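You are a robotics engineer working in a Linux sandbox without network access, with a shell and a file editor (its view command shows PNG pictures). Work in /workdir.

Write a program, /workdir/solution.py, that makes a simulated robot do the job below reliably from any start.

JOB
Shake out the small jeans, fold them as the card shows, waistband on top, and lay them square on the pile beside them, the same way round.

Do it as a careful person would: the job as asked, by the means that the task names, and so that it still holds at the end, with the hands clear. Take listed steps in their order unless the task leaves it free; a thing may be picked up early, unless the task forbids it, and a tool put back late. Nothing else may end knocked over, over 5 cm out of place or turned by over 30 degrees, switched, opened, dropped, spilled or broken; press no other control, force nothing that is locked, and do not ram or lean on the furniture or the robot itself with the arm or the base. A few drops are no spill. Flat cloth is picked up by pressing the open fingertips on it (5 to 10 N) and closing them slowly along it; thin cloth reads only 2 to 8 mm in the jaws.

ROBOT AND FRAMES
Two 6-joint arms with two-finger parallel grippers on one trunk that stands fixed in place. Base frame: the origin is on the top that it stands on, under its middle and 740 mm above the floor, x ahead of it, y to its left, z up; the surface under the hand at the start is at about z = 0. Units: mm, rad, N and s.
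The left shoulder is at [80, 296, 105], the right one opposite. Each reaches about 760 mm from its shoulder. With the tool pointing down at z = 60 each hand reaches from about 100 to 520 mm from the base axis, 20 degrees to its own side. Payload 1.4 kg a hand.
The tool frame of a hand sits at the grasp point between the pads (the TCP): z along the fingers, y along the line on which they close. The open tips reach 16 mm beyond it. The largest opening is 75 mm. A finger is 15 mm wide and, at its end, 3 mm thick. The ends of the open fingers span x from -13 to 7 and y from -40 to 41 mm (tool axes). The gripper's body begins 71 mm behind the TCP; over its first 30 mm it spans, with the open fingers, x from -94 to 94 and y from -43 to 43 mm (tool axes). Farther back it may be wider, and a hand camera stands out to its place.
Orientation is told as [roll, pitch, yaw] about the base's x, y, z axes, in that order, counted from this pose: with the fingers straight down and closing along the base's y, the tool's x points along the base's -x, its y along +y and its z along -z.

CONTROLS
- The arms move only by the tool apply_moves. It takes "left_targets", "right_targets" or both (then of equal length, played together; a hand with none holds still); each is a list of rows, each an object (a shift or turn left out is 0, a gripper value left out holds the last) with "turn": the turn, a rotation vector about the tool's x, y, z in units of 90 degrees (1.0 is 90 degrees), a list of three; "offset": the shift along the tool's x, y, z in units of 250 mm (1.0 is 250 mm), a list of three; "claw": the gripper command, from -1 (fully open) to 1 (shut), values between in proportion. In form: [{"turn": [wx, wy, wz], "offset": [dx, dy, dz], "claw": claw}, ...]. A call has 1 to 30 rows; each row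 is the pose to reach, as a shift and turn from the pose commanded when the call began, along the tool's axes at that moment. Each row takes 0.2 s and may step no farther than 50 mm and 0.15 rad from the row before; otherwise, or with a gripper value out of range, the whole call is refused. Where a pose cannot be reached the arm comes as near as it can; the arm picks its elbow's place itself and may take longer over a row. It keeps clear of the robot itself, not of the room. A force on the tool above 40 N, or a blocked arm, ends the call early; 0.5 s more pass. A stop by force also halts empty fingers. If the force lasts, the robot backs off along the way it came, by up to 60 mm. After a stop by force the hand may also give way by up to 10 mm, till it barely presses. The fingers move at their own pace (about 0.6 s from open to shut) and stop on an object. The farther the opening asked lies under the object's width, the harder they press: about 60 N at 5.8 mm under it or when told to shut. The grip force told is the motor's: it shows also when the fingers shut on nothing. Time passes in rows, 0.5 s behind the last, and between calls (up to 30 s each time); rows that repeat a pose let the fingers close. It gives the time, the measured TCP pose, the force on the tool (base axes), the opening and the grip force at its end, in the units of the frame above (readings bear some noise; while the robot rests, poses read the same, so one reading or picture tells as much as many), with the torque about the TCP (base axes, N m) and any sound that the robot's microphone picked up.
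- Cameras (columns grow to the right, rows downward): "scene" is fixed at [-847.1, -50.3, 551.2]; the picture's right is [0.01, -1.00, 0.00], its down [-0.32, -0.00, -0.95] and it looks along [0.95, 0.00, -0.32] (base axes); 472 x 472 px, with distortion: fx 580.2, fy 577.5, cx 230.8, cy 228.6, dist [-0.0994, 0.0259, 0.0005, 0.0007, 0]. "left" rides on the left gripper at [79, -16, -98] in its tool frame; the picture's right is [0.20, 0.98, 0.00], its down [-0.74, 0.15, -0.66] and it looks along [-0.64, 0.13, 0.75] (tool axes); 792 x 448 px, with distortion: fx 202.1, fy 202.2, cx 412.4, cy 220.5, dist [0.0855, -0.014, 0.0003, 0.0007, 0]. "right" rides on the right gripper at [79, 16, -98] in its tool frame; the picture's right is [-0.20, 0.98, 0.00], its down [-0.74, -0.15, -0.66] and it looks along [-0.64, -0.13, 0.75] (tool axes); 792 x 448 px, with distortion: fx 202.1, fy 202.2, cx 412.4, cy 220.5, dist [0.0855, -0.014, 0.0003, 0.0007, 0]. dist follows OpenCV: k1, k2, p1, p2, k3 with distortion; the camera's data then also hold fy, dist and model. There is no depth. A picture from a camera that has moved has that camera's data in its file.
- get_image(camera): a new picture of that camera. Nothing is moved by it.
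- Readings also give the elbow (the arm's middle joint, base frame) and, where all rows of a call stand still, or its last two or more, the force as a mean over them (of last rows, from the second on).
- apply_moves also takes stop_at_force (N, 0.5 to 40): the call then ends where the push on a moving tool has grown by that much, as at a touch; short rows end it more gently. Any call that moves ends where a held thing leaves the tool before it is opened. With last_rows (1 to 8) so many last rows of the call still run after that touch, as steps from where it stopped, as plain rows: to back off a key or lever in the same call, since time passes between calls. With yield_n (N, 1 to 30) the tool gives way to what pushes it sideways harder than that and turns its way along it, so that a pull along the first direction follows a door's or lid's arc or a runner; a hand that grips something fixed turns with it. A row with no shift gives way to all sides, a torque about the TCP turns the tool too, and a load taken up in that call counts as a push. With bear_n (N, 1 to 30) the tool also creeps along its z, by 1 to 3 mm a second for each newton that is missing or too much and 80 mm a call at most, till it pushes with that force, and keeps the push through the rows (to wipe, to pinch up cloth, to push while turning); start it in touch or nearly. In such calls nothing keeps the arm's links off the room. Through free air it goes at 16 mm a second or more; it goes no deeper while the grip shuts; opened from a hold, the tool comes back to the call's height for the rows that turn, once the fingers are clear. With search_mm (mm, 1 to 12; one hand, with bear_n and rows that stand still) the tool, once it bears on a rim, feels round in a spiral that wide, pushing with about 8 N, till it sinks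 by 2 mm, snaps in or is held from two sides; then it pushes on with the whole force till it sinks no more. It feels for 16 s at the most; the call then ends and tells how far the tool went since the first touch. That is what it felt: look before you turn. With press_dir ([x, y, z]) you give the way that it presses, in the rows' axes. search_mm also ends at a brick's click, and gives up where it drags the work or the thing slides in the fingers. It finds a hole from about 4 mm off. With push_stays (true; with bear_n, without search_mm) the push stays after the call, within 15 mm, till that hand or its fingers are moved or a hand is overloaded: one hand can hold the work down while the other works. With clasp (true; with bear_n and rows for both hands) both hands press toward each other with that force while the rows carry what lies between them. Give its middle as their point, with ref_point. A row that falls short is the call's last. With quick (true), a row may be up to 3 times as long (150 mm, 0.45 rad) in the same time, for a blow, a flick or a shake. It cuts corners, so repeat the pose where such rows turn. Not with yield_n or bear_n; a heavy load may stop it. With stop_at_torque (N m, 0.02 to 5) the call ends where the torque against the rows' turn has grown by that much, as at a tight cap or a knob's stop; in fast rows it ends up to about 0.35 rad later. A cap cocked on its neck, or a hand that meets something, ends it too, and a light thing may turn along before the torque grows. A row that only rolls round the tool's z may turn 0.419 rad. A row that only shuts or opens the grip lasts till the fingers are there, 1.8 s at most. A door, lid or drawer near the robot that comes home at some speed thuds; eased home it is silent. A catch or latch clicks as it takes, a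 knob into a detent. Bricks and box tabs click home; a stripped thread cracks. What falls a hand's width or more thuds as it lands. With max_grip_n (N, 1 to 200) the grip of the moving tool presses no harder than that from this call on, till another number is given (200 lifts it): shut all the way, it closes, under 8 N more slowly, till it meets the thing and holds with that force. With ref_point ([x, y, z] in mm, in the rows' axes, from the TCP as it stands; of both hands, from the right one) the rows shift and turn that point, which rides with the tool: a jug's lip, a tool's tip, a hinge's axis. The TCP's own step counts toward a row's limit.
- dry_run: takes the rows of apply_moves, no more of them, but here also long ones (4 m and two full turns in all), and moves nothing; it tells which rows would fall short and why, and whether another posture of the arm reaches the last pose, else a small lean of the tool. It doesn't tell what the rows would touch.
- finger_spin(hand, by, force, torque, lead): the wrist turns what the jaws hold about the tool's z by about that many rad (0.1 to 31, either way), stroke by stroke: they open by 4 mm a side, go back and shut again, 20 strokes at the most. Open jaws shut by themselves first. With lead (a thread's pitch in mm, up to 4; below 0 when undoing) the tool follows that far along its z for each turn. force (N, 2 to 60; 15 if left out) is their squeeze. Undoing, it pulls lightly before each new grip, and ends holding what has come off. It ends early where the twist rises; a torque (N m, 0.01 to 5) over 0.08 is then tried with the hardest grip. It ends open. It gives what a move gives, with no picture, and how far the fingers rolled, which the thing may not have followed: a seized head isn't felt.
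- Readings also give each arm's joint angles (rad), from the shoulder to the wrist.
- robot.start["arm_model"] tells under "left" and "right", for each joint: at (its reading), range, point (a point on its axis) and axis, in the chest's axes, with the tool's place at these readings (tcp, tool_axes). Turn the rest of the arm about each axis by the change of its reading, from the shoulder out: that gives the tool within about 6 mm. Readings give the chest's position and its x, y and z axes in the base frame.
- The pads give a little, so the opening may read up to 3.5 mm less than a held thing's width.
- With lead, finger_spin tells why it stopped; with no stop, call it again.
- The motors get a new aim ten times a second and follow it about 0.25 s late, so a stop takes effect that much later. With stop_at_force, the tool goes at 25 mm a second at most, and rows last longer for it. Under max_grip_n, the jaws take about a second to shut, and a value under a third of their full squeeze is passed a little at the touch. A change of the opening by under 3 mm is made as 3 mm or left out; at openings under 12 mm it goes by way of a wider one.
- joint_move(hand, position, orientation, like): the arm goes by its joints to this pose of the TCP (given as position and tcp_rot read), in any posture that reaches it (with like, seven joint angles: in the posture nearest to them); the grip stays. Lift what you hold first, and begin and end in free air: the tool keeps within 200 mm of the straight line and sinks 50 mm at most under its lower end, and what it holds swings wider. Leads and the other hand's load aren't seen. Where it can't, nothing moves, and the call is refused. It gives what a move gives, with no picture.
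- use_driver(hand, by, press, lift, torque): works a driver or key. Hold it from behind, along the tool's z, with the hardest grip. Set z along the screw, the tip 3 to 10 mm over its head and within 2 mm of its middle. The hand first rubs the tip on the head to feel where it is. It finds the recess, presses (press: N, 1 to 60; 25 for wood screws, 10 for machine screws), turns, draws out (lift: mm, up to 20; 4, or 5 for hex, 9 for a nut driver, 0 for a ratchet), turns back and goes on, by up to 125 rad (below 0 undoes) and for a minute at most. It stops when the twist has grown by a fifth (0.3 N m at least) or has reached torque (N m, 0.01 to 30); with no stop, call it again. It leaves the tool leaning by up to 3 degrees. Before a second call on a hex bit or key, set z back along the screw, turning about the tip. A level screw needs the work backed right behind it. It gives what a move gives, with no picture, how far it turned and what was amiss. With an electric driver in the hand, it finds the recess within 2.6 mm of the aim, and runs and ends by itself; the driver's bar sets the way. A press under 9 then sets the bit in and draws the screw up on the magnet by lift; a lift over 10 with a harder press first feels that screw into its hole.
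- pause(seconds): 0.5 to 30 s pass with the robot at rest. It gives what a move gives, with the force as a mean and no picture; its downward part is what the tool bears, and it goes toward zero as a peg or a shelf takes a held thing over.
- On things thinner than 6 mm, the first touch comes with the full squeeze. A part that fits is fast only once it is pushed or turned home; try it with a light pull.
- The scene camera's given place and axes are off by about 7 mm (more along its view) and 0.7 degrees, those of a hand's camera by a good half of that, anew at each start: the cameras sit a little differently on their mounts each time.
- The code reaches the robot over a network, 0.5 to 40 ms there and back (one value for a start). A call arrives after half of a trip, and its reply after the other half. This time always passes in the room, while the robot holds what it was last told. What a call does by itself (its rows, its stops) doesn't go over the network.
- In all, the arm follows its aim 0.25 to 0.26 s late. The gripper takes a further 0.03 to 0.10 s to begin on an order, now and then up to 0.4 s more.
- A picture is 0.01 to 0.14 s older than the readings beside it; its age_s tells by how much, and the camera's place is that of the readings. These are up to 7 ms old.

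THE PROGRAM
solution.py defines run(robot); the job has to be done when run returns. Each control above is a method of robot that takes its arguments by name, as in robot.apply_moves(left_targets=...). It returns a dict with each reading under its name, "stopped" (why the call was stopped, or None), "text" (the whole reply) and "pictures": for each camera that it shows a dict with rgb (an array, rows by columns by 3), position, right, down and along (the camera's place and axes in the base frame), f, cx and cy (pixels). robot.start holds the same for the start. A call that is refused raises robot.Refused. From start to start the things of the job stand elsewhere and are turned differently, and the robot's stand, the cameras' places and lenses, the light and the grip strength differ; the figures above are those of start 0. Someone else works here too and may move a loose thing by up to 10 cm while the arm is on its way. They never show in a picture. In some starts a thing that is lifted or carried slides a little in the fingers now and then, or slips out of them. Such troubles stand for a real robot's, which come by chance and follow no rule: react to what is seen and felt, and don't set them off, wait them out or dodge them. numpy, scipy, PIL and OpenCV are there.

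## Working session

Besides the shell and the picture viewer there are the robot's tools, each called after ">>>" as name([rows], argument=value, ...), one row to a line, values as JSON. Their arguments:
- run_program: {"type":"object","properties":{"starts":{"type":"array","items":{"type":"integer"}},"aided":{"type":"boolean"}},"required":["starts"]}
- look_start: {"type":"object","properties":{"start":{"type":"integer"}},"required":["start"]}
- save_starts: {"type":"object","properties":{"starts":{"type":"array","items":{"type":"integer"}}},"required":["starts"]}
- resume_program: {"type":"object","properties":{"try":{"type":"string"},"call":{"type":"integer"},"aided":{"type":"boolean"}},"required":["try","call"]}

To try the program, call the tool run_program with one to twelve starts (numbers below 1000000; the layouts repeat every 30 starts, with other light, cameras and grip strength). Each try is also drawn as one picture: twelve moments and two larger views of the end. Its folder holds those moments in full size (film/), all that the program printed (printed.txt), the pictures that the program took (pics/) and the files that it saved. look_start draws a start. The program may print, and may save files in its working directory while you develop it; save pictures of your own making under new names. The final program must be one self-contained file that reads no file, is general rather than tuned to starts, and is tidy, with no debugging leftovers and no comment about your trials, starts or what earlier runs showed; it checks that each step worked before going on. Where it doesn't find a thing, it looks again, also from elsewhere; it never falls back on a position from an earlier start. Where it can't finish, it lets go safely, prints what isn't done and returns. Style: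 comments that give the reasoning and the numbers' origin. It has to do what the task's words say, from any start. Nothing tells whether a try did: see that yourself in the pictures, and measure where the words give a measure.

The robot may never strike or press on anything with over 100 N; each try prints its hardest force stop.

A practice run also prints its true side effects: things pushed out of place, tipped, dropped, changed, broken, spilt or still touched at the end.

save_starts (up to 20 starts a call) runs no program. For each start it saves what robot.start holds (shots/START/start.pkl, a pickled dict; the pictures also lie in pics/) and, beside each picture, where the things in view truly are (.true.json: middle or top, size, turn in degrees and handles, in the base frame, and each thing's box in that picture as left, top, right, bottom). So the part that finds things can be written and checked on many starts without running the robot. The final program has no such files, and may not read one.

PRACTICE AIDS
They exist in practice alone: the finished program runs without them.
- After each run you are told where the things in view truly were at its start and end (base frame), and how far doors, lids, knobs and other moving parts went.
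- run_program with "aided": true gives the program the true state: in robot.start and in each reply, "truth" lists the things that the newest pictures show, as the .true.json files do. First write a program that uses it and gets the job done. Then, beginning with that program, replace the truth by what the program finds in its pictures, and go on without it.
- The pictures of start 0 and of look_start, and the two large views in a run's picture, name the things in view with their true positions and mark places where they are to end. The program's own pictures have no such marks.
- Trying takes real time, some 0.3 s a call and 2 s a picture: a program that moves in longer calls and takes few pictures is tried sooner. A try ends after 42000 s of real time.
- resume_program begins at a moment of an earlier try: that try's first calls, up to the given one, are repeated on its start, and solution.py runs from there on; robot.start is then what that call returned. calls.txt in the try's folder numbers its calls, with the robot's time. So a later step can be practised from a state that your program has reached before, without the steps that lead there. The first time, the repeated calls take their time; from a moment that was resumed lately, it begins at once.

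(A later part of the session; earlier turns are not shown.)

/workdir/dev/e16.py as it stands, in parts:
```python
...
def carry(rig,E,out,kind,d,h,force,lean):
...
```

View /workdir/tmp/a.png

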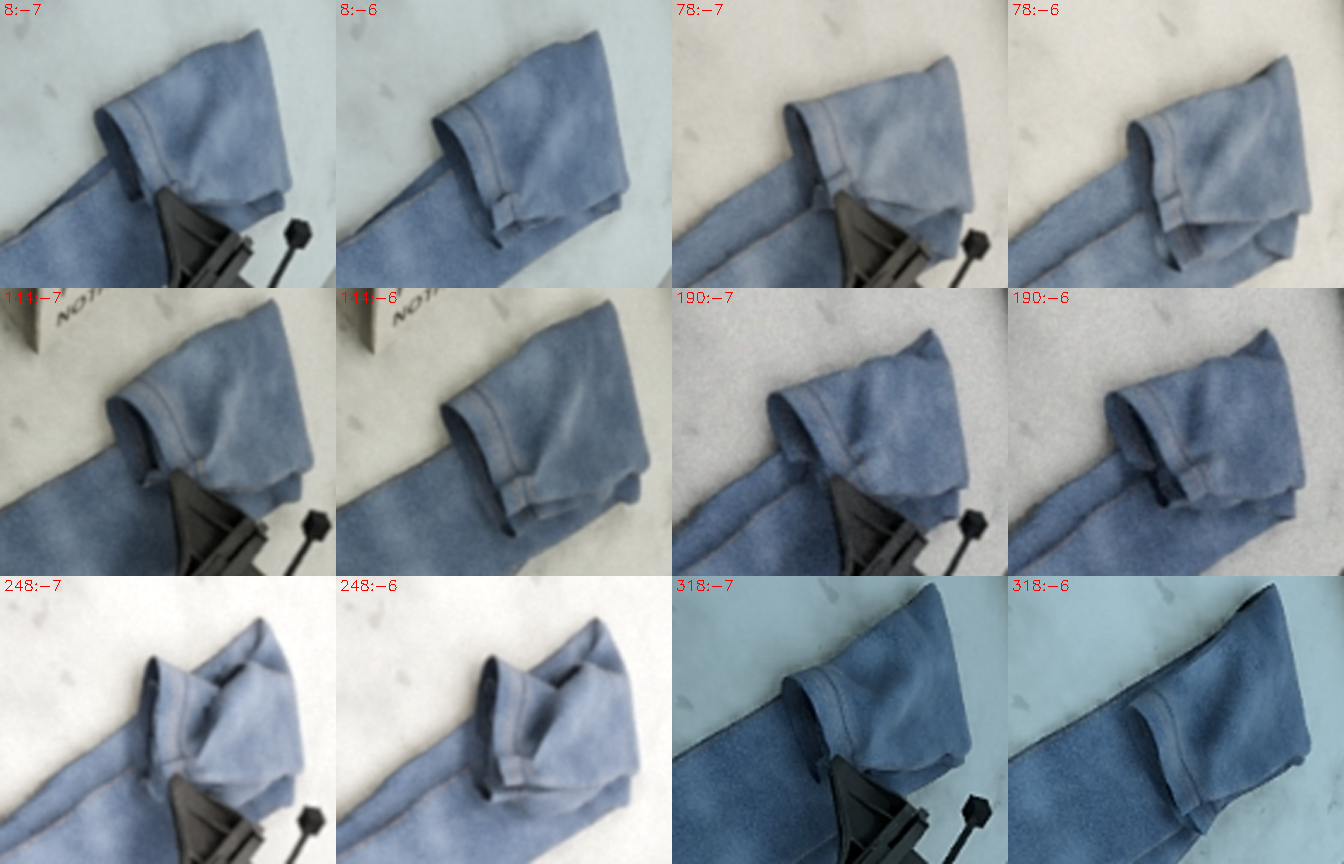

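View /workdir/tmp/b.png

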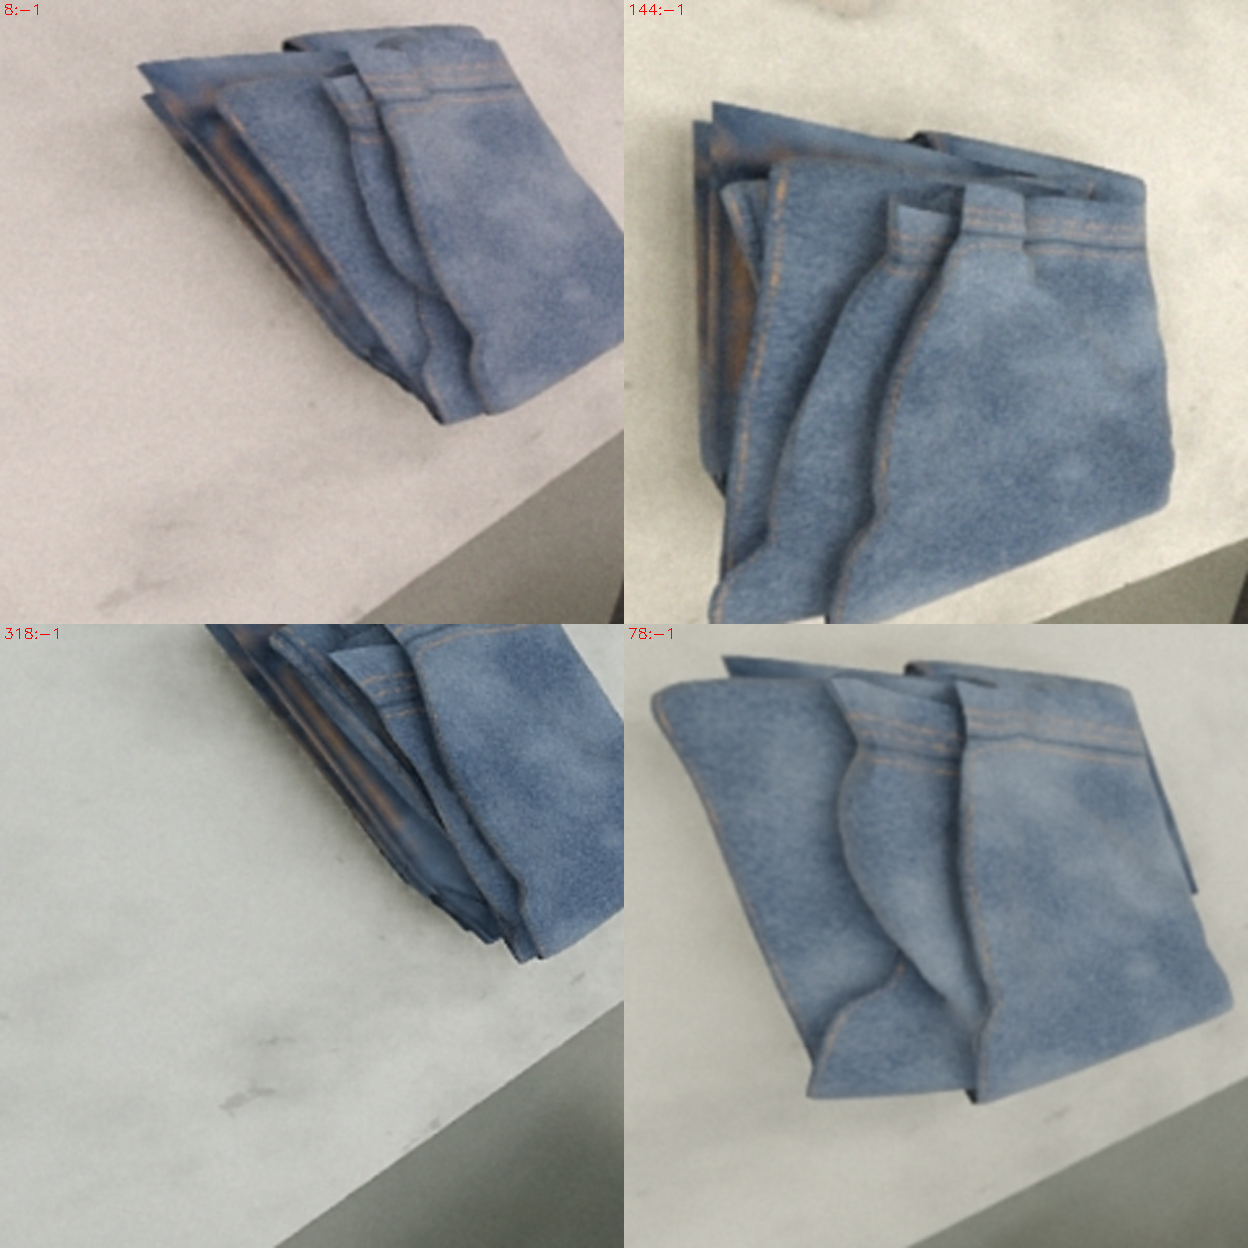

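```bash
cd /workdir
sed -n 80,175p dev/dbg.py; cat dev/plan.py; cat dev/arm.py
```

```text
    survey_left(rig,first['left'],pics and pics[2:] or ())
    return pics
def let_go(rig, side, q, w=40):
    rig.play({side:[(rig.aim[side],w)]*3+list(q)})
def route(rig, side, knots, step=45., lean=0.):
    """knots: rows of x,y,z,closing az,tilt,wx,wy,wz,slack; returns joint path and index of each knot"""
    knots=np.array(knots,float); pts=polyline(knots,step); idx=[int(np.abs(pts-k).sum(1).argmin()) for k in knots]
    q,c=rig.steer(side,pts[:,:3],facing(pts[:,3],pts[:,4]),pts[:,5:8],pts[:,8],free=True,lean=lean)
    R=fk(side,q)[1]; W=facing(pts[:,3],pts[:,4]); R=R@(np.eye(3) if R[0][:,1]@W[0][:,1]>0 else HALF_TURN)@turn_about(1,lean); log(' plan',round(c,1),'tip err',np.linalg.norm(tip_of(side,q)-pts[:,:3],axis=1)[idx].round().astype(int).tolist(),'x err',[int(np.degrees(np.arccos(min(1,abs(R[i][:,0]@W[i][:,0]))))) for i in idx],'tilt',[int(np.degrees(np.arctan2(R[i][:2,2]@heading(pts[i,3]),-R[i][2,2]))) for i in idx])
    return q,idx
def K(xy,z,az,tilt=0.,w=(4,.3,.3),slack=5.):
    return [xy[0],xy[1],z,az,D(tilt),*np.broadcast_to(w,3),slack]
def start_knots(g,z,az,tilt=0.):
    return [K(g,z,az,tilt,30,1),K(g,z+40,az,tilt,20,1),K(g,z+85,az,tilt,(4,1,1),4)]
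def near(a,b): return b+wrap(a-b)
def waist_truth(rig):
    t=jeans_truth(rig); return [np.array(c[:2]) for c in t['own_corners'][2:]+[t['neck']]]
def guarded(f):
    def run(robot):
        try: f(robot)
        except Exception:
            import traceback; log(traceback.format_exc()); print('crash')
    return run

def glide(rig, side, knots, step=45., grip=np.eye(3), start='aim', others=None, opening=12., tag=''):
    """knots: (tip, turn, weights, slack)"""
    pts=[np.r_[knots[0][0],np.broadcast_to(knots[0][2],3),knots[0][3]]]; turns=[knots[0][1]]; idx=[0]
    for a,b in zip(knots,knots[1:]):
        r=rotvec(a[1].T@b[1]); n=max(1,int(round(max(np.linalg.norm(np.subtract(b[0],a[0]))/step,np.linalg.norm(r)/.4))))
        pa,pb=pts[-1],np.r_[b[0],np.broadcast_to(b[2],3),b[3]]
        for k in np.arange(1,n+1)/n:
            p=pa+(pb-pa)*k; p[3:6]=pa[3:6]**(1-k)*pb[3:6]**k; pts.append(p); turns.append(a[1]@rotmat(r*k))
        idx.append(len(pts)-1)
    pts=np.array(pts); turns=np.array(turns)
    if isinstance(start,str): start=rig.aim[side]
    q,c=steer(rig.room,side,pts[:,:3],turns,pts[:,3:6],pts[:,6],start,rig.balls(OTHER[side]) if others is None else others,opening,grip)
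    R=fk(side,q)[1]@grip; COST[0]=c
    log(' plan',tag,side,round(c,1),'tip err',np.linalg.norm(tip_of(side,q)-pts[:,:3],axis=1)[idx].round().astype(int).tolist(),'axes err',[np.degrees(np.arccos(np.clip((R[i]*turns[i]).sum(0),-1,1))).round().astype(int).tolist() for i in idx])
    return q,idx
def snaps(rig,*cams):
    return [rig.picture(c) for c in cams or ('scene','left','right')]
def settle(rig,side,n=2,tol=2.5,tries=2):
    """trim the aim till the joints read what was asked"""
    want=rig.aim[side].copy()
    for k in range(tries):
        if np.linalg.norm(rig.tip(side)-tip_of(side,want))<tol: break
        rig.play({side:[rig.aim[side]+0.85*(want-rig.joints(side))]*n})
    return rig.aim[side]-want
def run_no():
    try: return int(os.getcwd().split('/')[-1][:3])
    except ValueError: return int(os.environ.get('RUN',0))
def watch(rig,side,target,place):
    """a posture whose camera looks at target from about place, target in the free upper part of the picture"""
    def cost(q):
        p,R=fk(side,q); c,A=camera_pose(side,p,R); d=A@unit(np.array(target,float)-c)
        return np.r_[(c-place)/60,(d-unit([0,-.45,1]))*10,A[0][2]*0+A[1][2]*2,max(25-rig.room.clearance(side,q,14.,rig.balls(OTHER[side]),85.,False),0)/3]
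    rng=np.random.default_rng(0); best=min((least_squares(cost,rng.uniform(Q_LOW,Q_HIGH)*.5+np.array([0,0,0,-.75,0,0]),bounds=(Q_LOW,Q_HIGH),max_nfev=60) for k in range(8)),key=lambda f:f.cost)
    log(' watch',best.cost.round(1),best.x.round(2),camera_pose(side,*fk(side,best.x))[0].round()); return best.x
def hook(rig,side,edge,out,d,layers,rest,opening=None,force=7.,cap=25.,tag='hook',lean=0.,flip=None,grip=np.eye(3)):
    """edge pinch: inner fingertip stays d inside the edge, the outer one sweeps the table. rest(R, tip) gives the knots that follow."""
    h=2.1*layers+1.5; az=bearing(out); W0=opening or min(75.,d+28.); I=at_height(edge-d*out,h)
    def at(w,F):
        th=min(np.arcsin(min(1,h/w)),D(cap)); R=facing(az,-th); return I+R[:,1]*w/2+UP*.5,R@F@turn_about(1,-lean)
    plans=[]
    for F in (np.eye(3),HALF_TURN) if flip is None else (flip,):
        p,R=at(W0,F); pe,Re=at(2.1*layers*1.5,F)
        plans.append((glide(rig,side,[(p+85*UP,R,(4,1,1),4),(p+40*UP,R,20,1),(p,R,30,1),(pe,Re,30,1),(pe+45*UP,Re,5,2)]+rest(F),start=None,tag=tag),COST[0],F))
    (q,i),_,F=min(plans,key=lambda a:a[1])
    ws=np.arange(W0,0,-8.)[1:]; poses=[at(max(w+3,2.1*layers*1.5),F) for w in ws]
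    qs,_=steer(rig.room,side,[a[0] for a in poses],[a[1] for a in poses],60,.5,q[i[2]],None,12.)
    rig.play({side:rig.way_to(side,q[0],opening=W0,floor=70)+[q[i[1]]]+[shifted(side,q[i[2]],22*UP)]*2})
    off=settle(rig,side,tol=2.); c=q[i[2]]
    rig.play({side:[shifted(side,c,10*UP)+off,c+off,pressed(side,c+off,-(force-1)*UP)]})
    log('  contact err',(rig.tip(side)-tip_of(side,c)).round(1)); rig.picture(side)
    J=lambda k,a:pressed(side,shifted(side,a,fk(side,a)[1][:,0]*0.7*(-1)**k)+off,-force*UP)
    rows=[(J(k,a),w) for k,(a,w) in enumerate(zip(qs,ws))]+[(J(len(qs),qs[-1]),0.),J(len(qs)+1,qs[-1])]
    try: rig.play({side:rows})
    except Trouble as e:
        log('  trouble',e); rig.play({side:[(rows[-2][0],0.),rows[-1]]})
    log('HELD',rig.width(side),'err',(rig.tip(side)-tip_of(side,qs[-1])).round(1)); rig.picture(side)
    return q[i[3]:],[k-i[3] for k in i[5:]]

def resumed(robot,name,aims,opening=(75.,14.)):
    rig=Rig(robot); d='/workdir/runs/'+name; b,sh,m=pickle.load(open(d+'/cal.pkl','rb')); BIAS.update(b); SHIFT.update(sh); rig.mount.update(m if isinstance(m,dict) else {'right':m})
    st=pickle.load(open('/workdir/shots/%d/start.pkl'%(int(name.split('start')[1])%30),'rb')); rig.first=st
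    import json
    class R: start={'truth':[t for c in ('scene','left','right') for t in json.load(open('/workdir/shots/%d/pics/000_%s.true.json'%(int(name.split('start')[1])%30,c)))['things']]}
    rig.robot=R; true_room(rig); rig.robot=robot
    for s,q,w in zip(SIDES,aims,opening):
        rig.opening[s]=w
        if 'fake' not in os.getcwd(): rig.aim[s]=np.array(q,float); rig.sent[s]=as_read(s,rig.aim[s])
    return rig


# ------------------------------------------------------------------ keeping clear
MAST_FOOT = 52.0                                # radius of the foot of the robot's mast, at the origin
MAST_AXIS = unit([-0.36, 0.0, 1.0])             # the mast leans back
TO_WALL, WALL = heading(np.pi / 4), 480.0
CARD_HALF, CARD_DEPTH, CARD_TOP, CARD_LEAN = 210.0, 193.0, 265.0, np.radians(22.5)

ARM_MARGIN = np.r_[np.zeros(16), np.full(10, 35.0)]     # the robot keeps its forearms this much farther from the other arm


class Room:
    """What the arms must keep off: table, mast, card (with the wall behind it) and pile."""

    def __init__(self):
        self.card = None        # middle of the card's front foot, and the direction along it
        self.pile = None        # middle, direction towards the waistbands, half length, half width, top

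    def card_gap(self, p):
        foot, along = self.card
        a, n, z = (p[..., :2] - foot) @ along, (p[..., :2] - foot) @ left_of(along), p[..., 2]
        c, s = np.cos(CARD_LEAN), np.sin(CARD_LEAN)
        face = np.maximum(np.maximum(z * s - n * c, z * s + (n - CARD_DEPTH - 30) * c), z - CARD_TOP)
        return np.hypot(np.maximum(face, 0), np.maximum(abs(a) - CARD_HALF, 0))

    def pile_gap(self, p):
        middle, along, length, width, top = self.pile
        d = p[..., :2] - middle
        out = np.stack([abs(d @ along) - length, abs(d @ left_of(along)) - width, p[..., 2] - top], -1)
        return np.linalg.norm(np.maximum(out, 0), axis=-1)

    def clearance(self, side, q, opening=FULL_OPEN, other=None, floor=0.0, touching=True):
        """Least gap (mm) round the arm. With touching, the fingers may meet the table and the pile."""
        balls, radii = arm_balls(side, q, opening)
        free = slice(4 if touching else 0, 16)
        gaps = [(balls[..., free, 2] - radii[free] - floor).min(-1)]
        if self.card is not None:
            gaps.append((self.card_gap(balls) - radii).min(-1) - 8.0)   # its place is known less well
        gaps.append((WALL - balls[..., :2] @ TO_WALL - radii).min(-1))
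        if self.pile is not None:
            gaps.append((self.pile_gap(balls[..., free, :]) - radii[free]).min(-1))
        up = np.maximum(balls @ MAST_AXIS - 40.0, 0)
        girth = np.where(balls[..., 2] < 90 + radii, MAST_FOOT, 28.0)
        gaps.append((np.linalg.norm(balls - up[..., None] * MAST_AXIS - 40 * UP, axis=-1) - girth - radii).min(-1))
        own = np.linalg.norm(balls[..., :13, None, :] - balls[..., None, 20:, :], axis=-1)
        gaps.append((own - radii[:13, None] - radii[20:]).min((-1, -2)))
        own = np.linalg.norm(balls[..., 11:12, :] - balls[..., 16:19, :], axis=-1)
        gaps.append((own - radii[11] - radii[16:19]).min(-1))
        # With the wrist near the axis of the arm's base, a small step of the tool would swing the whole arm.
        out = np.stack([np.cos(q[..., 0]), np.sin(q[..., 0])], -1)
        gaps.append(((balls[..., 13, :2] - BASE[side][:2]) * out).sum(-1) - 75.0)
        if other is not None:
            far = np.linalg.norm(balls[..., :20, None, :] - other[0][..., None, :, :], axis=-1)
            gaps.append((far - (radii + ARM_MARGIN)[:20, None] - other[1]).min((-1, -2)) - 8.0)
        return np.min(gaps, 0)


WRIST_GRID = np.stack(np.meshgrid(np.arange(-2.6, 0.9, 0.22), np.linspace(-1.25, 1.25, 11), np.linspace(-1.95, 1.95, 17),
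                                  indexing="ij"), -1)
HALF_TURN = np.diag([-1.0, -1.0, 1.0])      # the jaws grip the same when rolled by half a turn


def steer(room, side, tips, turns, weights=1.0, slack=3.0, start=None, others=None, opening=12.0, grip=np.eye(3)):
    """Joint angles that take the fingertips along a path, and how badly they do it.

    The wrist often can't give the turns that are wanted, so weights say how much
    each of the tool's three axes matters at each point, and slack how many mm
    the fingertips may stray. Dynamic programming over a grid of wrist angles
    finds the best way roughly; least squares then make it smooth and exact.
    """
    tips, n = np.asarray(tips, float), len(tips)
    turns, weights = np.broadcast_to(turns, (n, 3, 3)), np.broadcast_to(weights, (n, 3))
    slack = np.broadcast_to(slack, n)

    def misfit(q, i, most=np.inf):
        p, R = fk(side, q)
        other = None if others is None else (np.broadcast_to(others[0], (n,) + others[0].shape[-2:])[i], others[1])
        gap = room.clearance(side, q, opening, other)
        askew = (R @ grip - turns[i]) * np.sqrt(np.minimum(weights[i], most))[..., None, :]
        return np.concatenate([(p + TIP * R[..., 2] - tips[i]) / slack[i][..., None], askew.reshape(q.shape[:-1] + (9,)),
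                               np.stack([np.maximum(25 - gap, 0) / 30, np.maximum(7 - gap, 0) / 1.5], -1)], -1)

    total = 0.0 if start is None else 4 * ((WRIST_GRID - wrist_angles(start)) ** 2).sum(-1)
    back = []
    for i in range(n):
        steps = []
        for axis in range(3 if i else 0):
            moves = np.stack([ndimage.shift(total, np.eye(3)[axis] * d, order=0, cval=1e9) + 0.2 * d * d
                              for d in (-2, -1, 0, 1, 2)])
            steps.append(moves.argmin(0) - 2)
            total = moves.min(0)
        back.append(steps)
        q = reach(side, tips[i], WRIST_GRID)
        beyond = np.maximum(np.maximum(Q_LOW - q, q - Q_HIGH), 0).sum(-1)
        near = beyond < 0.4
        cost = 400.0 + 400 * beyond
        cost[near] = np.minimum((misfit(q[near], i, 12.0)[:, 3:] ** 2).sum(-1), 300) + 100 * beyond[near]
        total = total + cost
    cell = list(np.unravel_index(total.argmin(), total.shape))
    wrist = []
    for steps in back[::-1]:
        wrist.append(WRIST_GRID[tuple(cell)])
        for axis in range(len(steps) - 1, -1, -1):
            cell[axis] -= steps[axis][tuple(cell)]
    rough = np.clip(reach(side, tips, np.array(wrist[::-1])), Q_LOW + 1e-3, Q_HIGH - 1e-3)

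    every = np.arange(n)
    links = 1.5 * np.kron(np.eye(n) - np.eye(n, k=-1), np.eye(6))[6 * (start is None):]
    anchor = np.zeros(len(links))
    if start is not None:
        anchor[:6] = 1.5 * start

    def jacobian(x):
        r = misfit(x.reshape(n, 6) + 1e-4 * np.eye(7, 6)[:, None], every)
        return np.vstack([block_diag(*np.moveaxis((r[:6] - r[6]) / 1e-4, 0, -1)), links])

    fit = least_squares(lambda x: np.r_[misfit(x.reshape(n, 6), every).ravel(), links @ x - anchor], rough.ravel(),
                        jacobian, bounds=(np.tile(Q_LOW, n), np.tile(Q_HIGH, n)), max_nfev=25, ftol=3e-3)
    return fit.x.reshape(n, 6), 2 * fit.cost


def polyline(corners, step=35.0):
    """Points about a step apart along straight pieces."""
    corners = np.asarray(corners, float)
    points = [corners[:1]]
    for a, b in zip(corners, corners[1:]):
        n = max(1, int(round(np.linalg.norm((b - a)[:3]) / step)))
        points.append(a + (b - a) * np.arange(1, n + 1)[:, None] / n)
    return np.concatenate(points)


def free_way(room, side, start, goal, other, floor):
    """Joint angles of via points that join two postures in free air, or None."""
    def gap(q):
        return room.clearance(side, q, FULL_OPEN, other, floor, touching=False)

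    def free(a, b):
        # 14 mm all round; where an end of the way has less, the arm must draw away from there.
        k = np.linspace(0, 1, 20)[:, None]
        q = a[..., None, :] * (1 - k) + b[..., None, :] * k
        need = np.min([gap(end) - 0.5 + 25 * abs(q - end).max(-1) for end in (start, goal)], 0)
        return (gap(q) > np.minimum(need, 14.0)).all(-1)

    if free(start, goal):
        return [goal]
    rng = np.random.default_rng(0)
    for spread in (0.25, 0.4, 0.6, 0.9):
        via = start + (goal - start) * rng.random((200, 1)) + rng.normal(0, spread, (200, 6))
        via = np.clip(via, Q_LOW, Q_HIGH)
        via = via[free(start, via)]
        via = via[free(via, goal)]
        if len(via):
            length = abs(via - start).max(1) + abs(via - goal).max(1) + 0.2 * abs(via - (start + goal) / 2).sum(1)
            return [via[length.argmin()], goal]
    return None


# ------------------------------------------------------------------ moving
# The joints' stiffness in N mm per rad, to work out how far beyond the table
# an aim must lie for a given push.
STIFFNESS = np.array([80e3, 80e3, 80e3, 10e3, 10e3, 10e3])
ROW_MM, ROW_RAD = 49.0, 0.147       # just under the longest row allowed


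class Trouble(Exception):
    """A step went wrong in a way that calls for a new look at the jeans."""


def row_sizes(side, q, mm=ROW_MM, rad=ROW_RAD):
    """How many rows each step of a joint path is worth."""
    p, R = as_read(side, q)
    return np.maximum(np.linalg.norm(np.diff(p, axis=0), axis=1) / mm,
                      np.linalg.norm(rotvec(np.swapaxes(R[:-1], 1, 2) @ R[1:]), axis=1) / rad)


def paced(paths, mm=45.0):
    """Joint paths (side: postures, equally many) cut anew into even rows; each path's first posture is left out."""
    n = len(next(iter(paths.values())))
    where = np.linspace(0, n - 1, 20 * (n - 1) + 1)
    fine = {s: np.stack([np.interp(where, np.arange(n), c) for c in np.transpose(q)], -1) for s, q in paths.items()}
    length = np.r_[0, np.max([row_sizes(s, q, mm, 0.138) for s, q in fine.items()], 0).cumsum()]
    marks = np.linspace(0, length[-1], max(int(np.ceil(length[-1])), 1) + 1)[1:]
    return {s: list(np.stack([np.interp(marks, length, c) for c in q.T], -1)) for s, q in fine.items()}


class Rig:
    """The two arms. They are commanded by joint angles, so that every row is within reach."""

    def __init__(self, robot):
        self.robot, self.room = robot, Room()
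        self.last = robot.start
        self.aim = {s: self.joints(s) for s in SIDES}
        self.sent = {s: self.pose(s) for s in SIDES}        # the pose that the next rows count from
        self.opening = {s: FULL_OPEN for s in SIDES}
        self.mount = {s: np.zeros(6) for s in SIDES}        # how each camera sits off its told place: mm, rad

    def pose(self, side):
        return np.array(self.last[side + "_position"], float), rpy(*self.last[side + "_tcp_rot"])

    def tip(self, side):
        return tip_of(side, self.joints(side))

    def joints(self, side):
        return joints_of(side, self.last[side + "_joint angles"])

    def balls(self, side):
        balls, radii = arm_balls(side, self.joints(side), self.width(side))
        return balls, radii + ARM_MARGIN

    def width(self, side):
        return float(self.last[side + "_gripper_width"])

    def force(self, side):
        return np.array(self.last[side + "_force"], float)

    def play(self, paths, quick=False, **options):
        """Run paths (side: list of postures, or of (posture, opening)) together; steps too long are split."""
        rows = {s: [np.r_[self.aim[s], self.opening[s]]] for s in paths}
        for i in range(max(len(path) for path in paths.values())):
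            ends = {}
            for s, path in paths.items():
                goal = path[min(i, len(path) - 1)]
                goal = np.r_[goal] if isinstance(goal, tuple) else np.r_[goal, rows[s][-1][6]]
                ends[s] = np.r_[rows[s][-1][:6], goal[6]], goal
            size = max(row_sizes(s, np.linspace(a[:6], b[:6], 9)).max() * 8 for s, (a, b) in ends.items())
            for s, (a, b) in ends.items():
                rows[s] += list(np.linspace(a, b, max(int(np.ceil(size / (3 if quick else 1))), 1) + 1)[1:])
        if quick:
            options["quick"] = True
        for i in range(1, len(rows[s]), 30):
            for s in paths:
                p0, R0 = self.sent[s]
                options[s + "_targets"] = [
                    {"offset": (R0.T @ (p - p0) / 250.0).tolist(), "turn": (rotvec(R0.T @ R) / (np.pi / 2)).tolist(),
                     "claw": float(np.clip(1 - 2 * row[6] / FULL_OPEN, -1, 1))}
                    for row in rows[s][i:i + 30] for p, R in [as_read(s, row[:6])]]
            self.last = self.robot.apply_moves(**options)
            note(self, "move")
            fault = self.last["stopped"] or ("out of reach" in self.last["text"] and "a pose was out of reach")
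            for s in paths:
                row = rows[s][i:i + 30][-1]
                self.aim[s], self.opening[s] = self.joints(s) if fault else row[:6], row[6]
                self.sent[s] = self.pose(s) if fault else as_read(s, row[:6])
            if fault:
                raise Trouble(fault)

    def follow(self, paths, mm=45.0):
        self.play(paced({s: np.vstack([self.aim[s], q]) for s, q in paths.items()}, mm))

    def way_to(self, side, goal, floor=85.0, opening=FULL_OPEN):
        """Rows of a free way to a posture, with the fingers over floor (the heap is 75 mm high)."""
        via = free_way(self.room, side, self.aim[side], np.asarray(goal, float), self.balls(OTHER[side]), floor)
        if via is None:
            raise Trouble("no free way for the %s arm" % side)
        return [(q, opening) for q in paced({side: np.vstack([self.aim[side]] + via)})[side]]

    def go(self, side, goal, **how):
        self.play({side: self.way_to(side, goal, **how)})

    def steer(self, side, tips, turns, *how, free=False, lean=0.0, **more):
        """A joint path from the present aim or, with free, from anywhere and with the jaws either way round."""
        more.setdefault("others", self.balls(OTHER[side]))
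        if not free:
            return steer(self.room, side, tips, turns, *how, start=self.aim[side], **more)
        return min((steer(self.room, side, tips, turns, *how, grip=flip @ turn_about(1, lean), **more) for flip in (np.eye(3), HALF_TURN)),
                   key=lambda way: way[1])

    def picture(self, camera):
        reply = self.robot.get_image(camera=camera)
        note(self, "picture", reply)
        pic = dict(reply["pictures"][camera], camera=camera)
        if camera not in SIDES:
            return pic
        q = self.joints(camera)
        return moved(dict(pic, joints=q), camera_error(camera, q, 0.0, 0.0, self.mount[camera]))


def pressed(side, q, force):
    """The aim at which a hand that rests in this posture pushes with this force (base axes)."""
    jacobian = (tip_of(side, q + 1e-4 * np.eye(6)) - tip_of(side, q)) / 1e-4
    return np.clip(q + jacobian @ force / STIFFNESS, Q_LOW - 0.04, Q_HIGH + 0.04)
```

```bash
cd /workdir && cat dev/base.py dev/vis.py dev/see.py dev/view.py; sed -n 1,22p dev/late.py; cat dev/dry.sh dev/fake.py dev/mk.sh
```

```text
import numpy as np
import cv2
from scipy import ndimage
from scipy.linalg import block_diag
from scipy.optimize import least_squares, minimize
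from scipy.spatial.transform import Rotation

# ------------------------------------------------------------------ the arms
# Lengths are read off robot.start["arm_model"] (mm). Joint angles are counted
# here from the posture "upper arm upright, tool straight down", with the same
# signs for both arms: turn, shoulder, elbow, wrist pitch, wrist side, roll.
SIDES = ("left", "right")
OTHER = {"left": "right", "right": "left"}
BASE = {"left": np.array([60.0, 300.0, 0.0]), "right": np.array([60.0, -300.0, 0.0])}
SHOULDER_OUT, SHOULDER_UP, UPPER_ARM, WRIST_DROP = 20.0, 105.0, 264.0, 74.0
FOREARM = np.array([245.0, 0.0, 60.0])
WRIST_TO_TCP = np.array([44.0, 0.0, 166.3])
# The joints' ranges, less 0.06 rad, and less what would stretch the elbow or bring two wrist axes into line.
Q_LOW = np.array([-2.5, -1.47, -1.0, -3.04, -1.3, -2.0])
Q_HIGH = np.array([2.5, 2.0, 1.42, -0.09, 1.3, 2.0])
TOOL_DOWN = np.diag([-1.0, 1.0, -1.0])
UP = np.array([0.0, 0.0, 1.0])
TIP = 16.0          # the fingertips lie this far beyond the TCP
FULL_OPEN = 75.0
# What the motors' readings miss: an angle for each joint and a shift of the whole arm. calibrate() fills these in.
BIAS = {side: np.zeros(6) for side in SIDES}
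SHIFT = {side: np.zeros(3) for side in SIDES}


def turn_about(axis, angle):
    """Rotation matrices about a base axis (0, 1, 2) for an array of angles."""
    angle = np.asarray(angle, float)
    i, j = (axis + 1) % 3, (axis + 2) % 3
    R = np.zeros(angle.shape + (3, 3))
    R[..., axis, axis] = 1.0
    R[..., i, i] = R[..., j, j] = np.cos(angle)
    R[..., j, i] = np.sin(angle)
    R[..., i, j] = -R[..., j, i]
    return R


def rpy(roll, pitch, yaw):
    return turn_about(2, yaw) @ turn_about(1, pitch) @ turn_about(0, roll) @ TOOL_DOWN


def rotvec(R):
    return Rotation.from_matrix(R).as_rotvec()


def rotmat(v):
    return Rotation.from_rotvec(v).as_matrix()


def unit(v):
    v = np.asarray(v, float)
    return v / (np.linalg.norm(v, axis=-1, keepdims=True) + 1e-12)


def heading(angle):
    return np.array([np.cos(angle), np.sin(angle)])


def bearing(v):
    return float(np.arctan2(v[1], v[0]))


def left_of(v):
    return np.array([-v[1], v[0]])


def wrap(angle):
    return (angle + np.pi) % (2 * np.pi) - np.pi


def at_height(xy, z):
    return np.array([xy[0], xy[1], z], float)


def joints_of(side, read):
    s = 1.0 if side == "right" else -1.0
    return np.array([s * read[0], read[1], read[3] - np.pi / 2, read[4] - np.pi / 2,
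                     s * (read[5] - np.pi / 2), s * read[6]])


def chain(side, q):
    """Shoulder, elbow, knuckle and wrist points, the wrist link's axes, and the tool's pose."""
    q = np.asarray(q, float) + BIAS[side]
    Ra = turn_about(2, q[..., 0])
    shoulder = BASE[side] + SHIFT[side] + Ra @ np.array([SHOULDER_OUT, 0, SHOULDER_UP])
    elbow = shoulder + Ra @ turn_about(1, q[..., 1]) @ (UPPER_ARM * UP)
    knuckle = elbow + Ra @ turn_about(1, q[..., 1] + q[..., 2]) @ FOREARM
    Rw = Ra @ turn_about(1, q[..., 1] + q[..., 2] + q[..., 3])
    wrist = knuckle - Rw @ (WRIST_DROP * UP)
    R = Rw @ turn_about(0, -q[..., 4]) @ turn_about(2, -q[..., 5]) @ TOOL_DOWN
    return shoulder, elbow, knuckle, wrist, Rw, wrist + R @ WRIST_TO_TCP, R


def fk(side, q):
    return chain(side, q)[5:]


def as_read(side, q):
    """The tool's pose as the robot itself reckons it."""
    p, R = fk(side, q - BIAS[side])
    return p - SHIFT[side], R


def tip_of(side, q):
    p, R = fk(side, q)
    return p + TIP * R[..., 2]


def reach(side, tip, wrist):
    """Joint angles that put the fingertips at a place, given the hand's pitch and its two other wrist angles."""
    wrist = wrist + wrist_angles(BIAS[side])
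    Rw = turn_about(1, wrist[..., 0])
    R = Rw @ turn_about(0, -wrist[..., 1]) @ turn_about(2, -wrist[..., 2]) @ TOOL_DOWN
    hand = R @ (WRIST_TO_TCP + TIP * UP) - Rw @ (WRIST_DROP * UP)
    t = np.asarray(tip, float) - BASE[side] - SHIFT[side]
    ahead = np.sqrt(np.maximum(t[..., 0] ** 2 + t[..., 1] ** 2 - hand[..., 1] ** 2, 1.0))
    turn = np.arctan2(t[..., 1], t[..., 0]) - np.arctan2(hand[..., 1], ahead)
    r, z = ahead - hand[..., 0] - SHOULDER_OUT, t[..., 2] - hand[..., 2] - SHOULDER_UP
    fore, d = np.linalg.norm(FOREARM), np.hypot(r, z)
    shoulder = np.arctan2(r, z) - np.arccos(np.clip((UPPER_ARM ** 2 + d ** 2 - fore ** 2) / (2 * UPPER_ARM * d), -1, 1))
    elbow = (np.pi / 2 + np.arctan2(FOREARM[2], FOREARM[0])
             - np.arccos(np.clip((UPPER_ARM ** 2 + fore ** 2 - d ** 2) / (2 * UPPER_ARM * fore), -1, 1)))
    return np.stack([turn, shoulder, elbow, wrist[..., 0] - shoulder - elbow, wrist[..., 1], wrist[..., 2]], -1) - BIAS[side]


def wrist_angles(q):
    return np.stack([q[..., 1] + q[..., 2] + q[..., 3], q[..., 4], q[..., 5]], -1)


def facing(closing, tilt=0.0):
    """The tool's turn when it closes along this bearing, with the fingers tilted from straight down towards it."""
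    return rpy(tilt, 0.0, np.asarray(closing) - np.pi / 2)


def camera_pose(side, p, R):
    """Place and axes (rows: right, down, along) of a hand's camera, from the mounts' nominal figures."""
    s = 1.0 if side == "right" else -1.0
    axes = np.array([[-0.202 * s, 0.979, 0.0], [-0.738, -0.152 * s, -0.657], [-0.644, -0.133 * s, 0.754]])
    return p + R @ np.array([79.0, 16.0 * s, -98.0]), axes @ np.swapaxes(R, -1, -2)


def arm_balls(side, q, opening=FULL_OPEN):
    """The arm as balls (centres, radii): 0-3 fingers, 4-12 the rest of the hand, then wrist and links."""
    shoulder, elbow, knuckle, wrist, Rw, p, R = chain(side, q)
    h, s = opening / 2, 1.0 if side == "right" else -1.0
    hand = np.array([[-3, h + 2, 10, 6], [-3, -h - 2, 10, 6], [-10, h + 7, -25, 15], [-10, -h - 7, -25, 15],
                     [-18, h + 11, -62, 20], [-18, -h - 11, -62, 20], [-68, h + 11, -66, 17], [-68, -h - 11, -66, 17],
                     [-44, 30, -88, 34], [-44, -30, -88, 34], [-44, 0, -130, 33],
                     [88, 16 * s, -104, 22], [30, 10 * s, -115, 14]], float)
    balls = [p[..., None, :] + hand[:, :3] @ np.swapaxes(R, -1, -2)]
    links = [wrist, wrist + Rw @ np.array([52.0, 0, 0]), knuckle]
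    q = np.asarray(q, float)
    heel = elbow + turn_about(2, q[..., 0]) @ turn_about(1, q[..., 1] + q[..., 2]) @ (FOREARM * UP)
    links += [knuckle + (heel - knuckle) * k for k in (0.25, 0.5, 0.75, 1.0)]
    links += [elbow + (shoulder - elbow) * k for k in (0.0, 0.25, 0.5, 0.75, 1.0)]
    links.append(BASE[side] + 40 * UP + 0 * shoulder)
    radii = np.r_[hand[:, 3], 36, 40, 42, 32, 32, 34, 42, 48, 38, 33, 33, 44, 40]
    return np.concatenate(balls + [np.stack(links, -2)], -2), radii


def pointing(towards, rise=0.0, roll=0.0):
    """The tool's turn when it points level along a bearing, or rises from there; unrolled, its x and camera are below."""
    return rpy(0.0, -np.pi / 2 - rise, towards) @ turn_about(2, roll)

# ---------------------------------------------------------------- camera geometry
def axes_of(pic):
    return np.array([pic["right"], pic["down"], pic["along"]], float)


def project(pic, points):
    c = (np.asarray(points, float) - pic["position"]) @ axes_of(pic).T
    depth = c[..., 2]
    x, y = c[..., 0] / np.maximum(depth, 1e-6), c[..., 1] / np.maximum(depth, 1e-6)
    k1, k2, p1, p2, k3 = pic["dist"]
    r2 = x * x + y * y
    g = 1 + r2 * (k1 + r2 * (k2 + r2 * k3))
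    u = pic["f"] * (x * g + 2 * p1 * x * y + p2 * (r2 + 2 * x * x)) + pic["cx"]
    v = pic["fy"] * (y * g + p1 * (r2 + 2 * y * y) + 2 * p2 * x * y) + pic["cy"]
    bad = (depth < 1) | (r2 > 4.4)
    return np.stack([np.where(bad, -1e4, u), np.where(bad, -1e4, v)], -1)


def rays(pic, pixels):
    K = np.array([[pic["f"], 0, pic["cx"]], [0, pic["fy"], pic["cy"]], [0, 0, 1]])
    n = cv2.undistortPointsIter(np.asarray(pixels, float).reshape(-1, 1, 2), K, np.array(pic["dist"], float),
                                None, None, (cv2.TERM_CRITERIA_COUNT, 20, 0)).reshape(-1, 2)
    return np.c_[n, np.ones(len(n))] @ axes_of(pic)


def on_plane(pic, pixels, z):
    d = rays(pic, pixels)
    return pic["position"] + d * ((z - pic["position"][2]) / d[:, 2])[:, None]

# What the hand hides of the right camera's picture with the jaws nearly shut (pixels).
HAND_OUTLINE = np.array([(390, 196), (430, 180), (508, 280), (526, 330), (562, 328), (562, 448), (284, 448), (284, 360),
                         (330, 328), (334, 293)])


def unhidden(side, shape):
    """Where a hand's picture shows the room."""
    free = np.ones(shape[:2], np.uint8)
    cv2.fillPoly(free, [HAND_OUTLINE * [-1, 1] + [825, 0] if side == "left" else HAND_OUTLINE], 0)
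    free[[0, 1, -2, -1]] = free[:, [0, 1, -2, -1]] = 0
    return free


class Chart:
    """The work area seen from above, at 2 mm a cell: rows run along x, columns along y."""
    CELL, LOW, HIGH = 2.0, np.array([-60.0, -760.0]), np.array([760.0, 420.0])
    POINTS = np.stack(np.meshgrid(np.arange(LOW[0], HIGH[0], CELL), np.arange(LOW[1], HIGH[1], CELL), indexing="ij"), -1)

    def __init__(self, pic, z=6.0):
        rgb = cv2.GaussianBlur(pic["rgb"].astype(np.float32), (0, 0), 0.6)
        free = unhidden(pic["camera"], rgb.shape)
        uv = project(pic, np.dstack([self.POINTS, np.full(self.POINTS.shape[:2], z)])).astype(np.float32)
        self.rgb = cv2.remap(rgb, uv, None, cv2.INTER_LINEAR)
        self.seen = cv2.remap(free, uv, None, cv2.INTER_NEAREST) > 0
        self.seen &= np.linalg.norm(self.POINTS - pic["position"][:2], axis=-1) < 2.0 * pic["position"][2]
        blue = np.log((self.rgb[..., 2] + 8) / (self.rgb[..., 0] + 8))
        light = self.rgb.sum(-1)
        self.blue = blue - np.median(blue[self.seen & (light > np.percentile(light[self.seen], 70))])
        self.denim = self.seen & (ndimage.gaussian_filter(self.blue, 0.7) > 0.14)

    def at(self, layer, points):
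        cells = (np.asarray(points) - self.LOW) / self.CELL
        return ndimage.map_coordinates(layer.astype(np.float32), np.moveaxis(cells, -1, 0), order=1)



def find_corner(chart, near, along, hand, within=45.0, turn=0.45, spread=np.radians(102)):
    """A corner of denim on the table: its place, the bearing of the edge that runs from it, and how well it fits.

    The second edge lies spread further round, to the left where hand is 1 and to the right where it is -1.
    """
    sign = np.where(chart.seen, np.clip((chart.blue - 0.11) / 0.07, -1, 1), 0.0)
    first, second = np.arange(4, 70, 5.0)[:, None], np.arange(4, 45, 5.0)[:, None]
    rim = np.r_[first * [1, 0], second * heading(spread)]
    inward = np.r_[first * 0 + [0, 1], second * 0 - left_of(heading(spread))]
    probes = np.concatenate([rim + d * inward for d in (-7, -2, 2, 7)] + [[[-6, -6], [-10, -3], [-3, -10]]]) * [1, hand]
    want = np.r_[np.repeat([-1, -1, 1, 1], len(rim)), -3, -3, -3]
    corner, angle = np.asarray(near, float), along
    for step, far, swing in ((4.0, within, turn), (0.7, 5.0, 0.1)):
        grid = np.arange(-far, far + 0.1, step)
        places = corner + np.stack(np.meshgrid(grid, grid), -1).reshape(-1, 2)
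        angles = angle + np.arange(-swing, swing + 0.01, step / 50)
        fit = np.array([chart.at(sign, places[:, None] + probes @ turn_about(2, a)[:2, :2].T) @ want for a in angles])
        i, j = np.unravel_index(fit.argmax(), fit.shape)
        corner, angle = places[j], angles[i]
    return corner, angle, fit.max() / abs(want).sum()

def viewpoint(rig, side, points, opening=14.0, avoid=(), floor=110.0):
    """A posture from which the hand's camera sees all these points, from as near and as steeply as it can."""
    lens, points, other = rig.robot.start["pictures"][side], np.asarray(points, float), rig.balls(OTHER[side])
    free = ndimage.distance_transform_edt(np.pad(unhidden(side, lens["rgb"].shape), 1))

    def merit(q):
        place, axes = camera_pose(side, *fk(side, q))
        sight = points - place[:, None]
        far = np.linalg.norm(sight, axis=-1)
        uv = project(dict(lens, position=0, right=[1, 0, 0], down=[0, 1, 0], along=[0, 0, 1]), sight @ np.swapaxes(axes, 1, 2))
        margin = ndimage.map_coordinates(free, [uv[..., 1], uv[..., 0]], order=0)
        balls, radii = arm_balls(side, q)
        balls = balls[:, None, 16:] - place[:, None, None]
        along = np.clip((balls * sight[:, :, None]).sum(-1) / far[..., None] ** 2, 0, 1)
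        hidden = (np.linalg.norm(balls - along[..., None] * sight[:, :, None], axis=-1) < radii[16:]).any(-1)
        sharp = (-sight[..., 2] / far) ** 2 * 400 / np.maximum(far, 220)
        value = (np.clip(margin / 20, 0, 1) * ~hidden * (3 + sharp)).mean(-1) - 0.1 * abs(q - rig.aim[side]).max(-1)
        for taken in avoid:
            value -= np.maximum(1 - np.linalg.norm(place - taken, axis=-1) / 120, 0)
        return np.where(rig.room.clearance(side, q, opening, other, floor, False) > 22, value, -9)

    rng = np.random.default_rng(0)
    q = rng.uniform([-1.0, -1.2, -1.0, -1.6, -1.2, -1.95], [1.0, 0.8, 1.0, -0.12, 1.2, 1.95], (2500, 6))
    q[:, 0] += bearing(points.mean(0) - BASE[side])
    for spread in (0.3, 0.2, 0.1, 0.0):
        best = q[np.argsort(-merit(q))[:12]]
        q = np.vstack([best, np.clip(np.repeat(best, 50, 0) + rng.normal(0, spread, (600, 6)), Q_LOW + 0.03, Q_HIGH - 0.03)])
    log(' view', best[0].round(2), merit(best[:1]).round(2), camera_pose(side, *fk(side, best[0]))[0].round())
    return best[0]

U=heading(D(-45)); V=heading(D(45)); RISE=D(33)
def UV(u,v,z): return at_height(u*U+v*V,z)
def H3(az): return at_height(heading(az),0)
def frame(z,x):
    z=unit(z); x=unit(x-(x@z)*z); return np.stack([x,np.cross(z,x),z],1)
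def flip_for(out,l):
    return np.eye(3) if facing(bearing(out))[:2,0]@l>0 else HALF_TURN
def hand_free(rig,side):
    b,r=rig.balls(side); return b[4:],r[4:]
def truth3(rig):
    t=jeans_truth(rig); return [np.array(c,float) for c in t['own_corners'][2:]+[t['neck']]]
def both(rig,right,left,step=45.,opening=10.):
    """knots of both hands, played together"""
    P={s:[np.r_[k[0][0],np.broadcast_to(k[0][2],3),k[0][3]]] for s,k in zip(SIDES,(left,right))}; T={'left':[left[0][1]],'right':[right[0][1]]}; idx=[0]
    for j in range(1,len(right)):
        seg={'left':left[j-1:j+1],'right':right[j-1:j+1]}
        n=max(1,int(round(max(max(np.linalg.norm(b[0]-a[0])/step,np.linalg.norm(rotvec(a[1].T@b[1]))/.4) for a,b in seg.values()))))
        for s,(a,b) in seg.items():
            pa,pb=P[s][-1],np.r_[b[0],np.broadcast_to(b[2],3),b[3]]; r=rotvec(a[1].T@b[1])
            for k in np.arange(1,n+1)/n:
                p=pa+(pb-pa)*k; p[3:6]=pa[3:6]**(1-k)*pb[3:6]**k; P[s].append(p); T[s].append(a[1]@rotmat(r*k))
#!/bin/bash
# dry.sh s1 s2 : kinematic dry runs, plan lines to tmp/fN.txt
cd /workdir; for s in "$@"; do (python3 dev/fake.py $s; grep -v "move t\|pic \|^Z \|HANG\|WALL\|LAY\|contact\|HELD\|^S \|^P \|SEEN" tmp/fake_start$s/log.txt | cut -c1-${C:-260} > tmp/f$s.txt; grep "move t" tmp/fake_start$s/log.txt | tail -1 >> tmp/f$s.txt) & done; wait
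# kinematic stand-in for the robot: checks that the program runs, no cloth
import sys,os,pickle,json,runpy,time,numpy as np
st=int(sys.argv[1]); d=f'/workdir/tmp/fake_start{st}'; os.makedirs(d,exist_ok=True); os.chdir(d)
G=runpy.run_path('/workdir/solution.py')
OLD=runpy.run_path('/workdir/dev/base_v1.py')
class Fake:
    class Refused(Exception): pass
    def __init__(s):
        s.start=pickle.load(open(f'/workdir/shots/{st%30}/start.pkl','rb')); T={}
        for c in('scene','left','right'):
            for t in json.load(open(f'/workdir/shots/{st%30}/pics/000_{c}.true.json'))['things']: T[t['name'],t['centre'][2]]=t
        s.start['truth']=list(T.values()); s.s=dict(s.start)
    def apply_moves(s,quick=False,**k):
        s.s=dict(s.s); txt=''
        for side in('left','right'):
            rows=k.get(side+'_targets')
            if not rows: continue
            p0=np.array(s.s[side+'_position']); R0=G['rpy'](*s.s[side+'_tcp_rot'])
            pp,RR=p0,R0; assert len(rows)<=30
            for i,r in enumerate(rows):
                p=p0+R0@np.array(r['offset'])*250; R=R0@G['rotmat'](np.array(r['turn'])*np.pi/2); q,m=OLD['ik'](side,p,R)
                if m<-0.02: txt+=f' reach {side} {i} {m:.2f}'
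                k3=3 if quick else 1
                assert np.linalg.norm(p-pp)<=50*k3 and np.linalg.norm(G['rotvec'](RR.T@R))<=.15*k3,(i,np.linalg.norm(p-pp),np.linalg.norm(G['rotvec'](RR.T@R)))
                pp,RR=p,R
            g=1 if side=='right' else -1
            s.s[side+'_position']=p; s.s[side+'_tcp_rot']=G['Rotation'].from_matrix(R@G['TOOL_DOWN']).as_euler('xyz')
            s.s[side+'_joint angles']=[g*q[0],q[1],0,q[2]+np.pi/2,q[3]+np.pi/2,g*q[4]+np.pi/2,g*q[5]]; s.s[side+'_gripper_width']=max(8,round(37.5*(1-r['claw'])))
            n=len(rows)
        s.s['t']=round(s.s['t']+n*.2+.5,1); s.s['text']=txt; return s.s
    def get_image(s,camera): return {'pictures':{camera:s.start['pictures'][camera]},'truth':s.start['truth']}
    def pause(s,seconds): return s.s
G['run'](Fake())
#!/bin/bash
# usage: mk.sh part1 part2 ... -> solution.py
cd /workdir/dev; cat "$@" > ../solution.py; python3 -m py_compile ../solution.py
```

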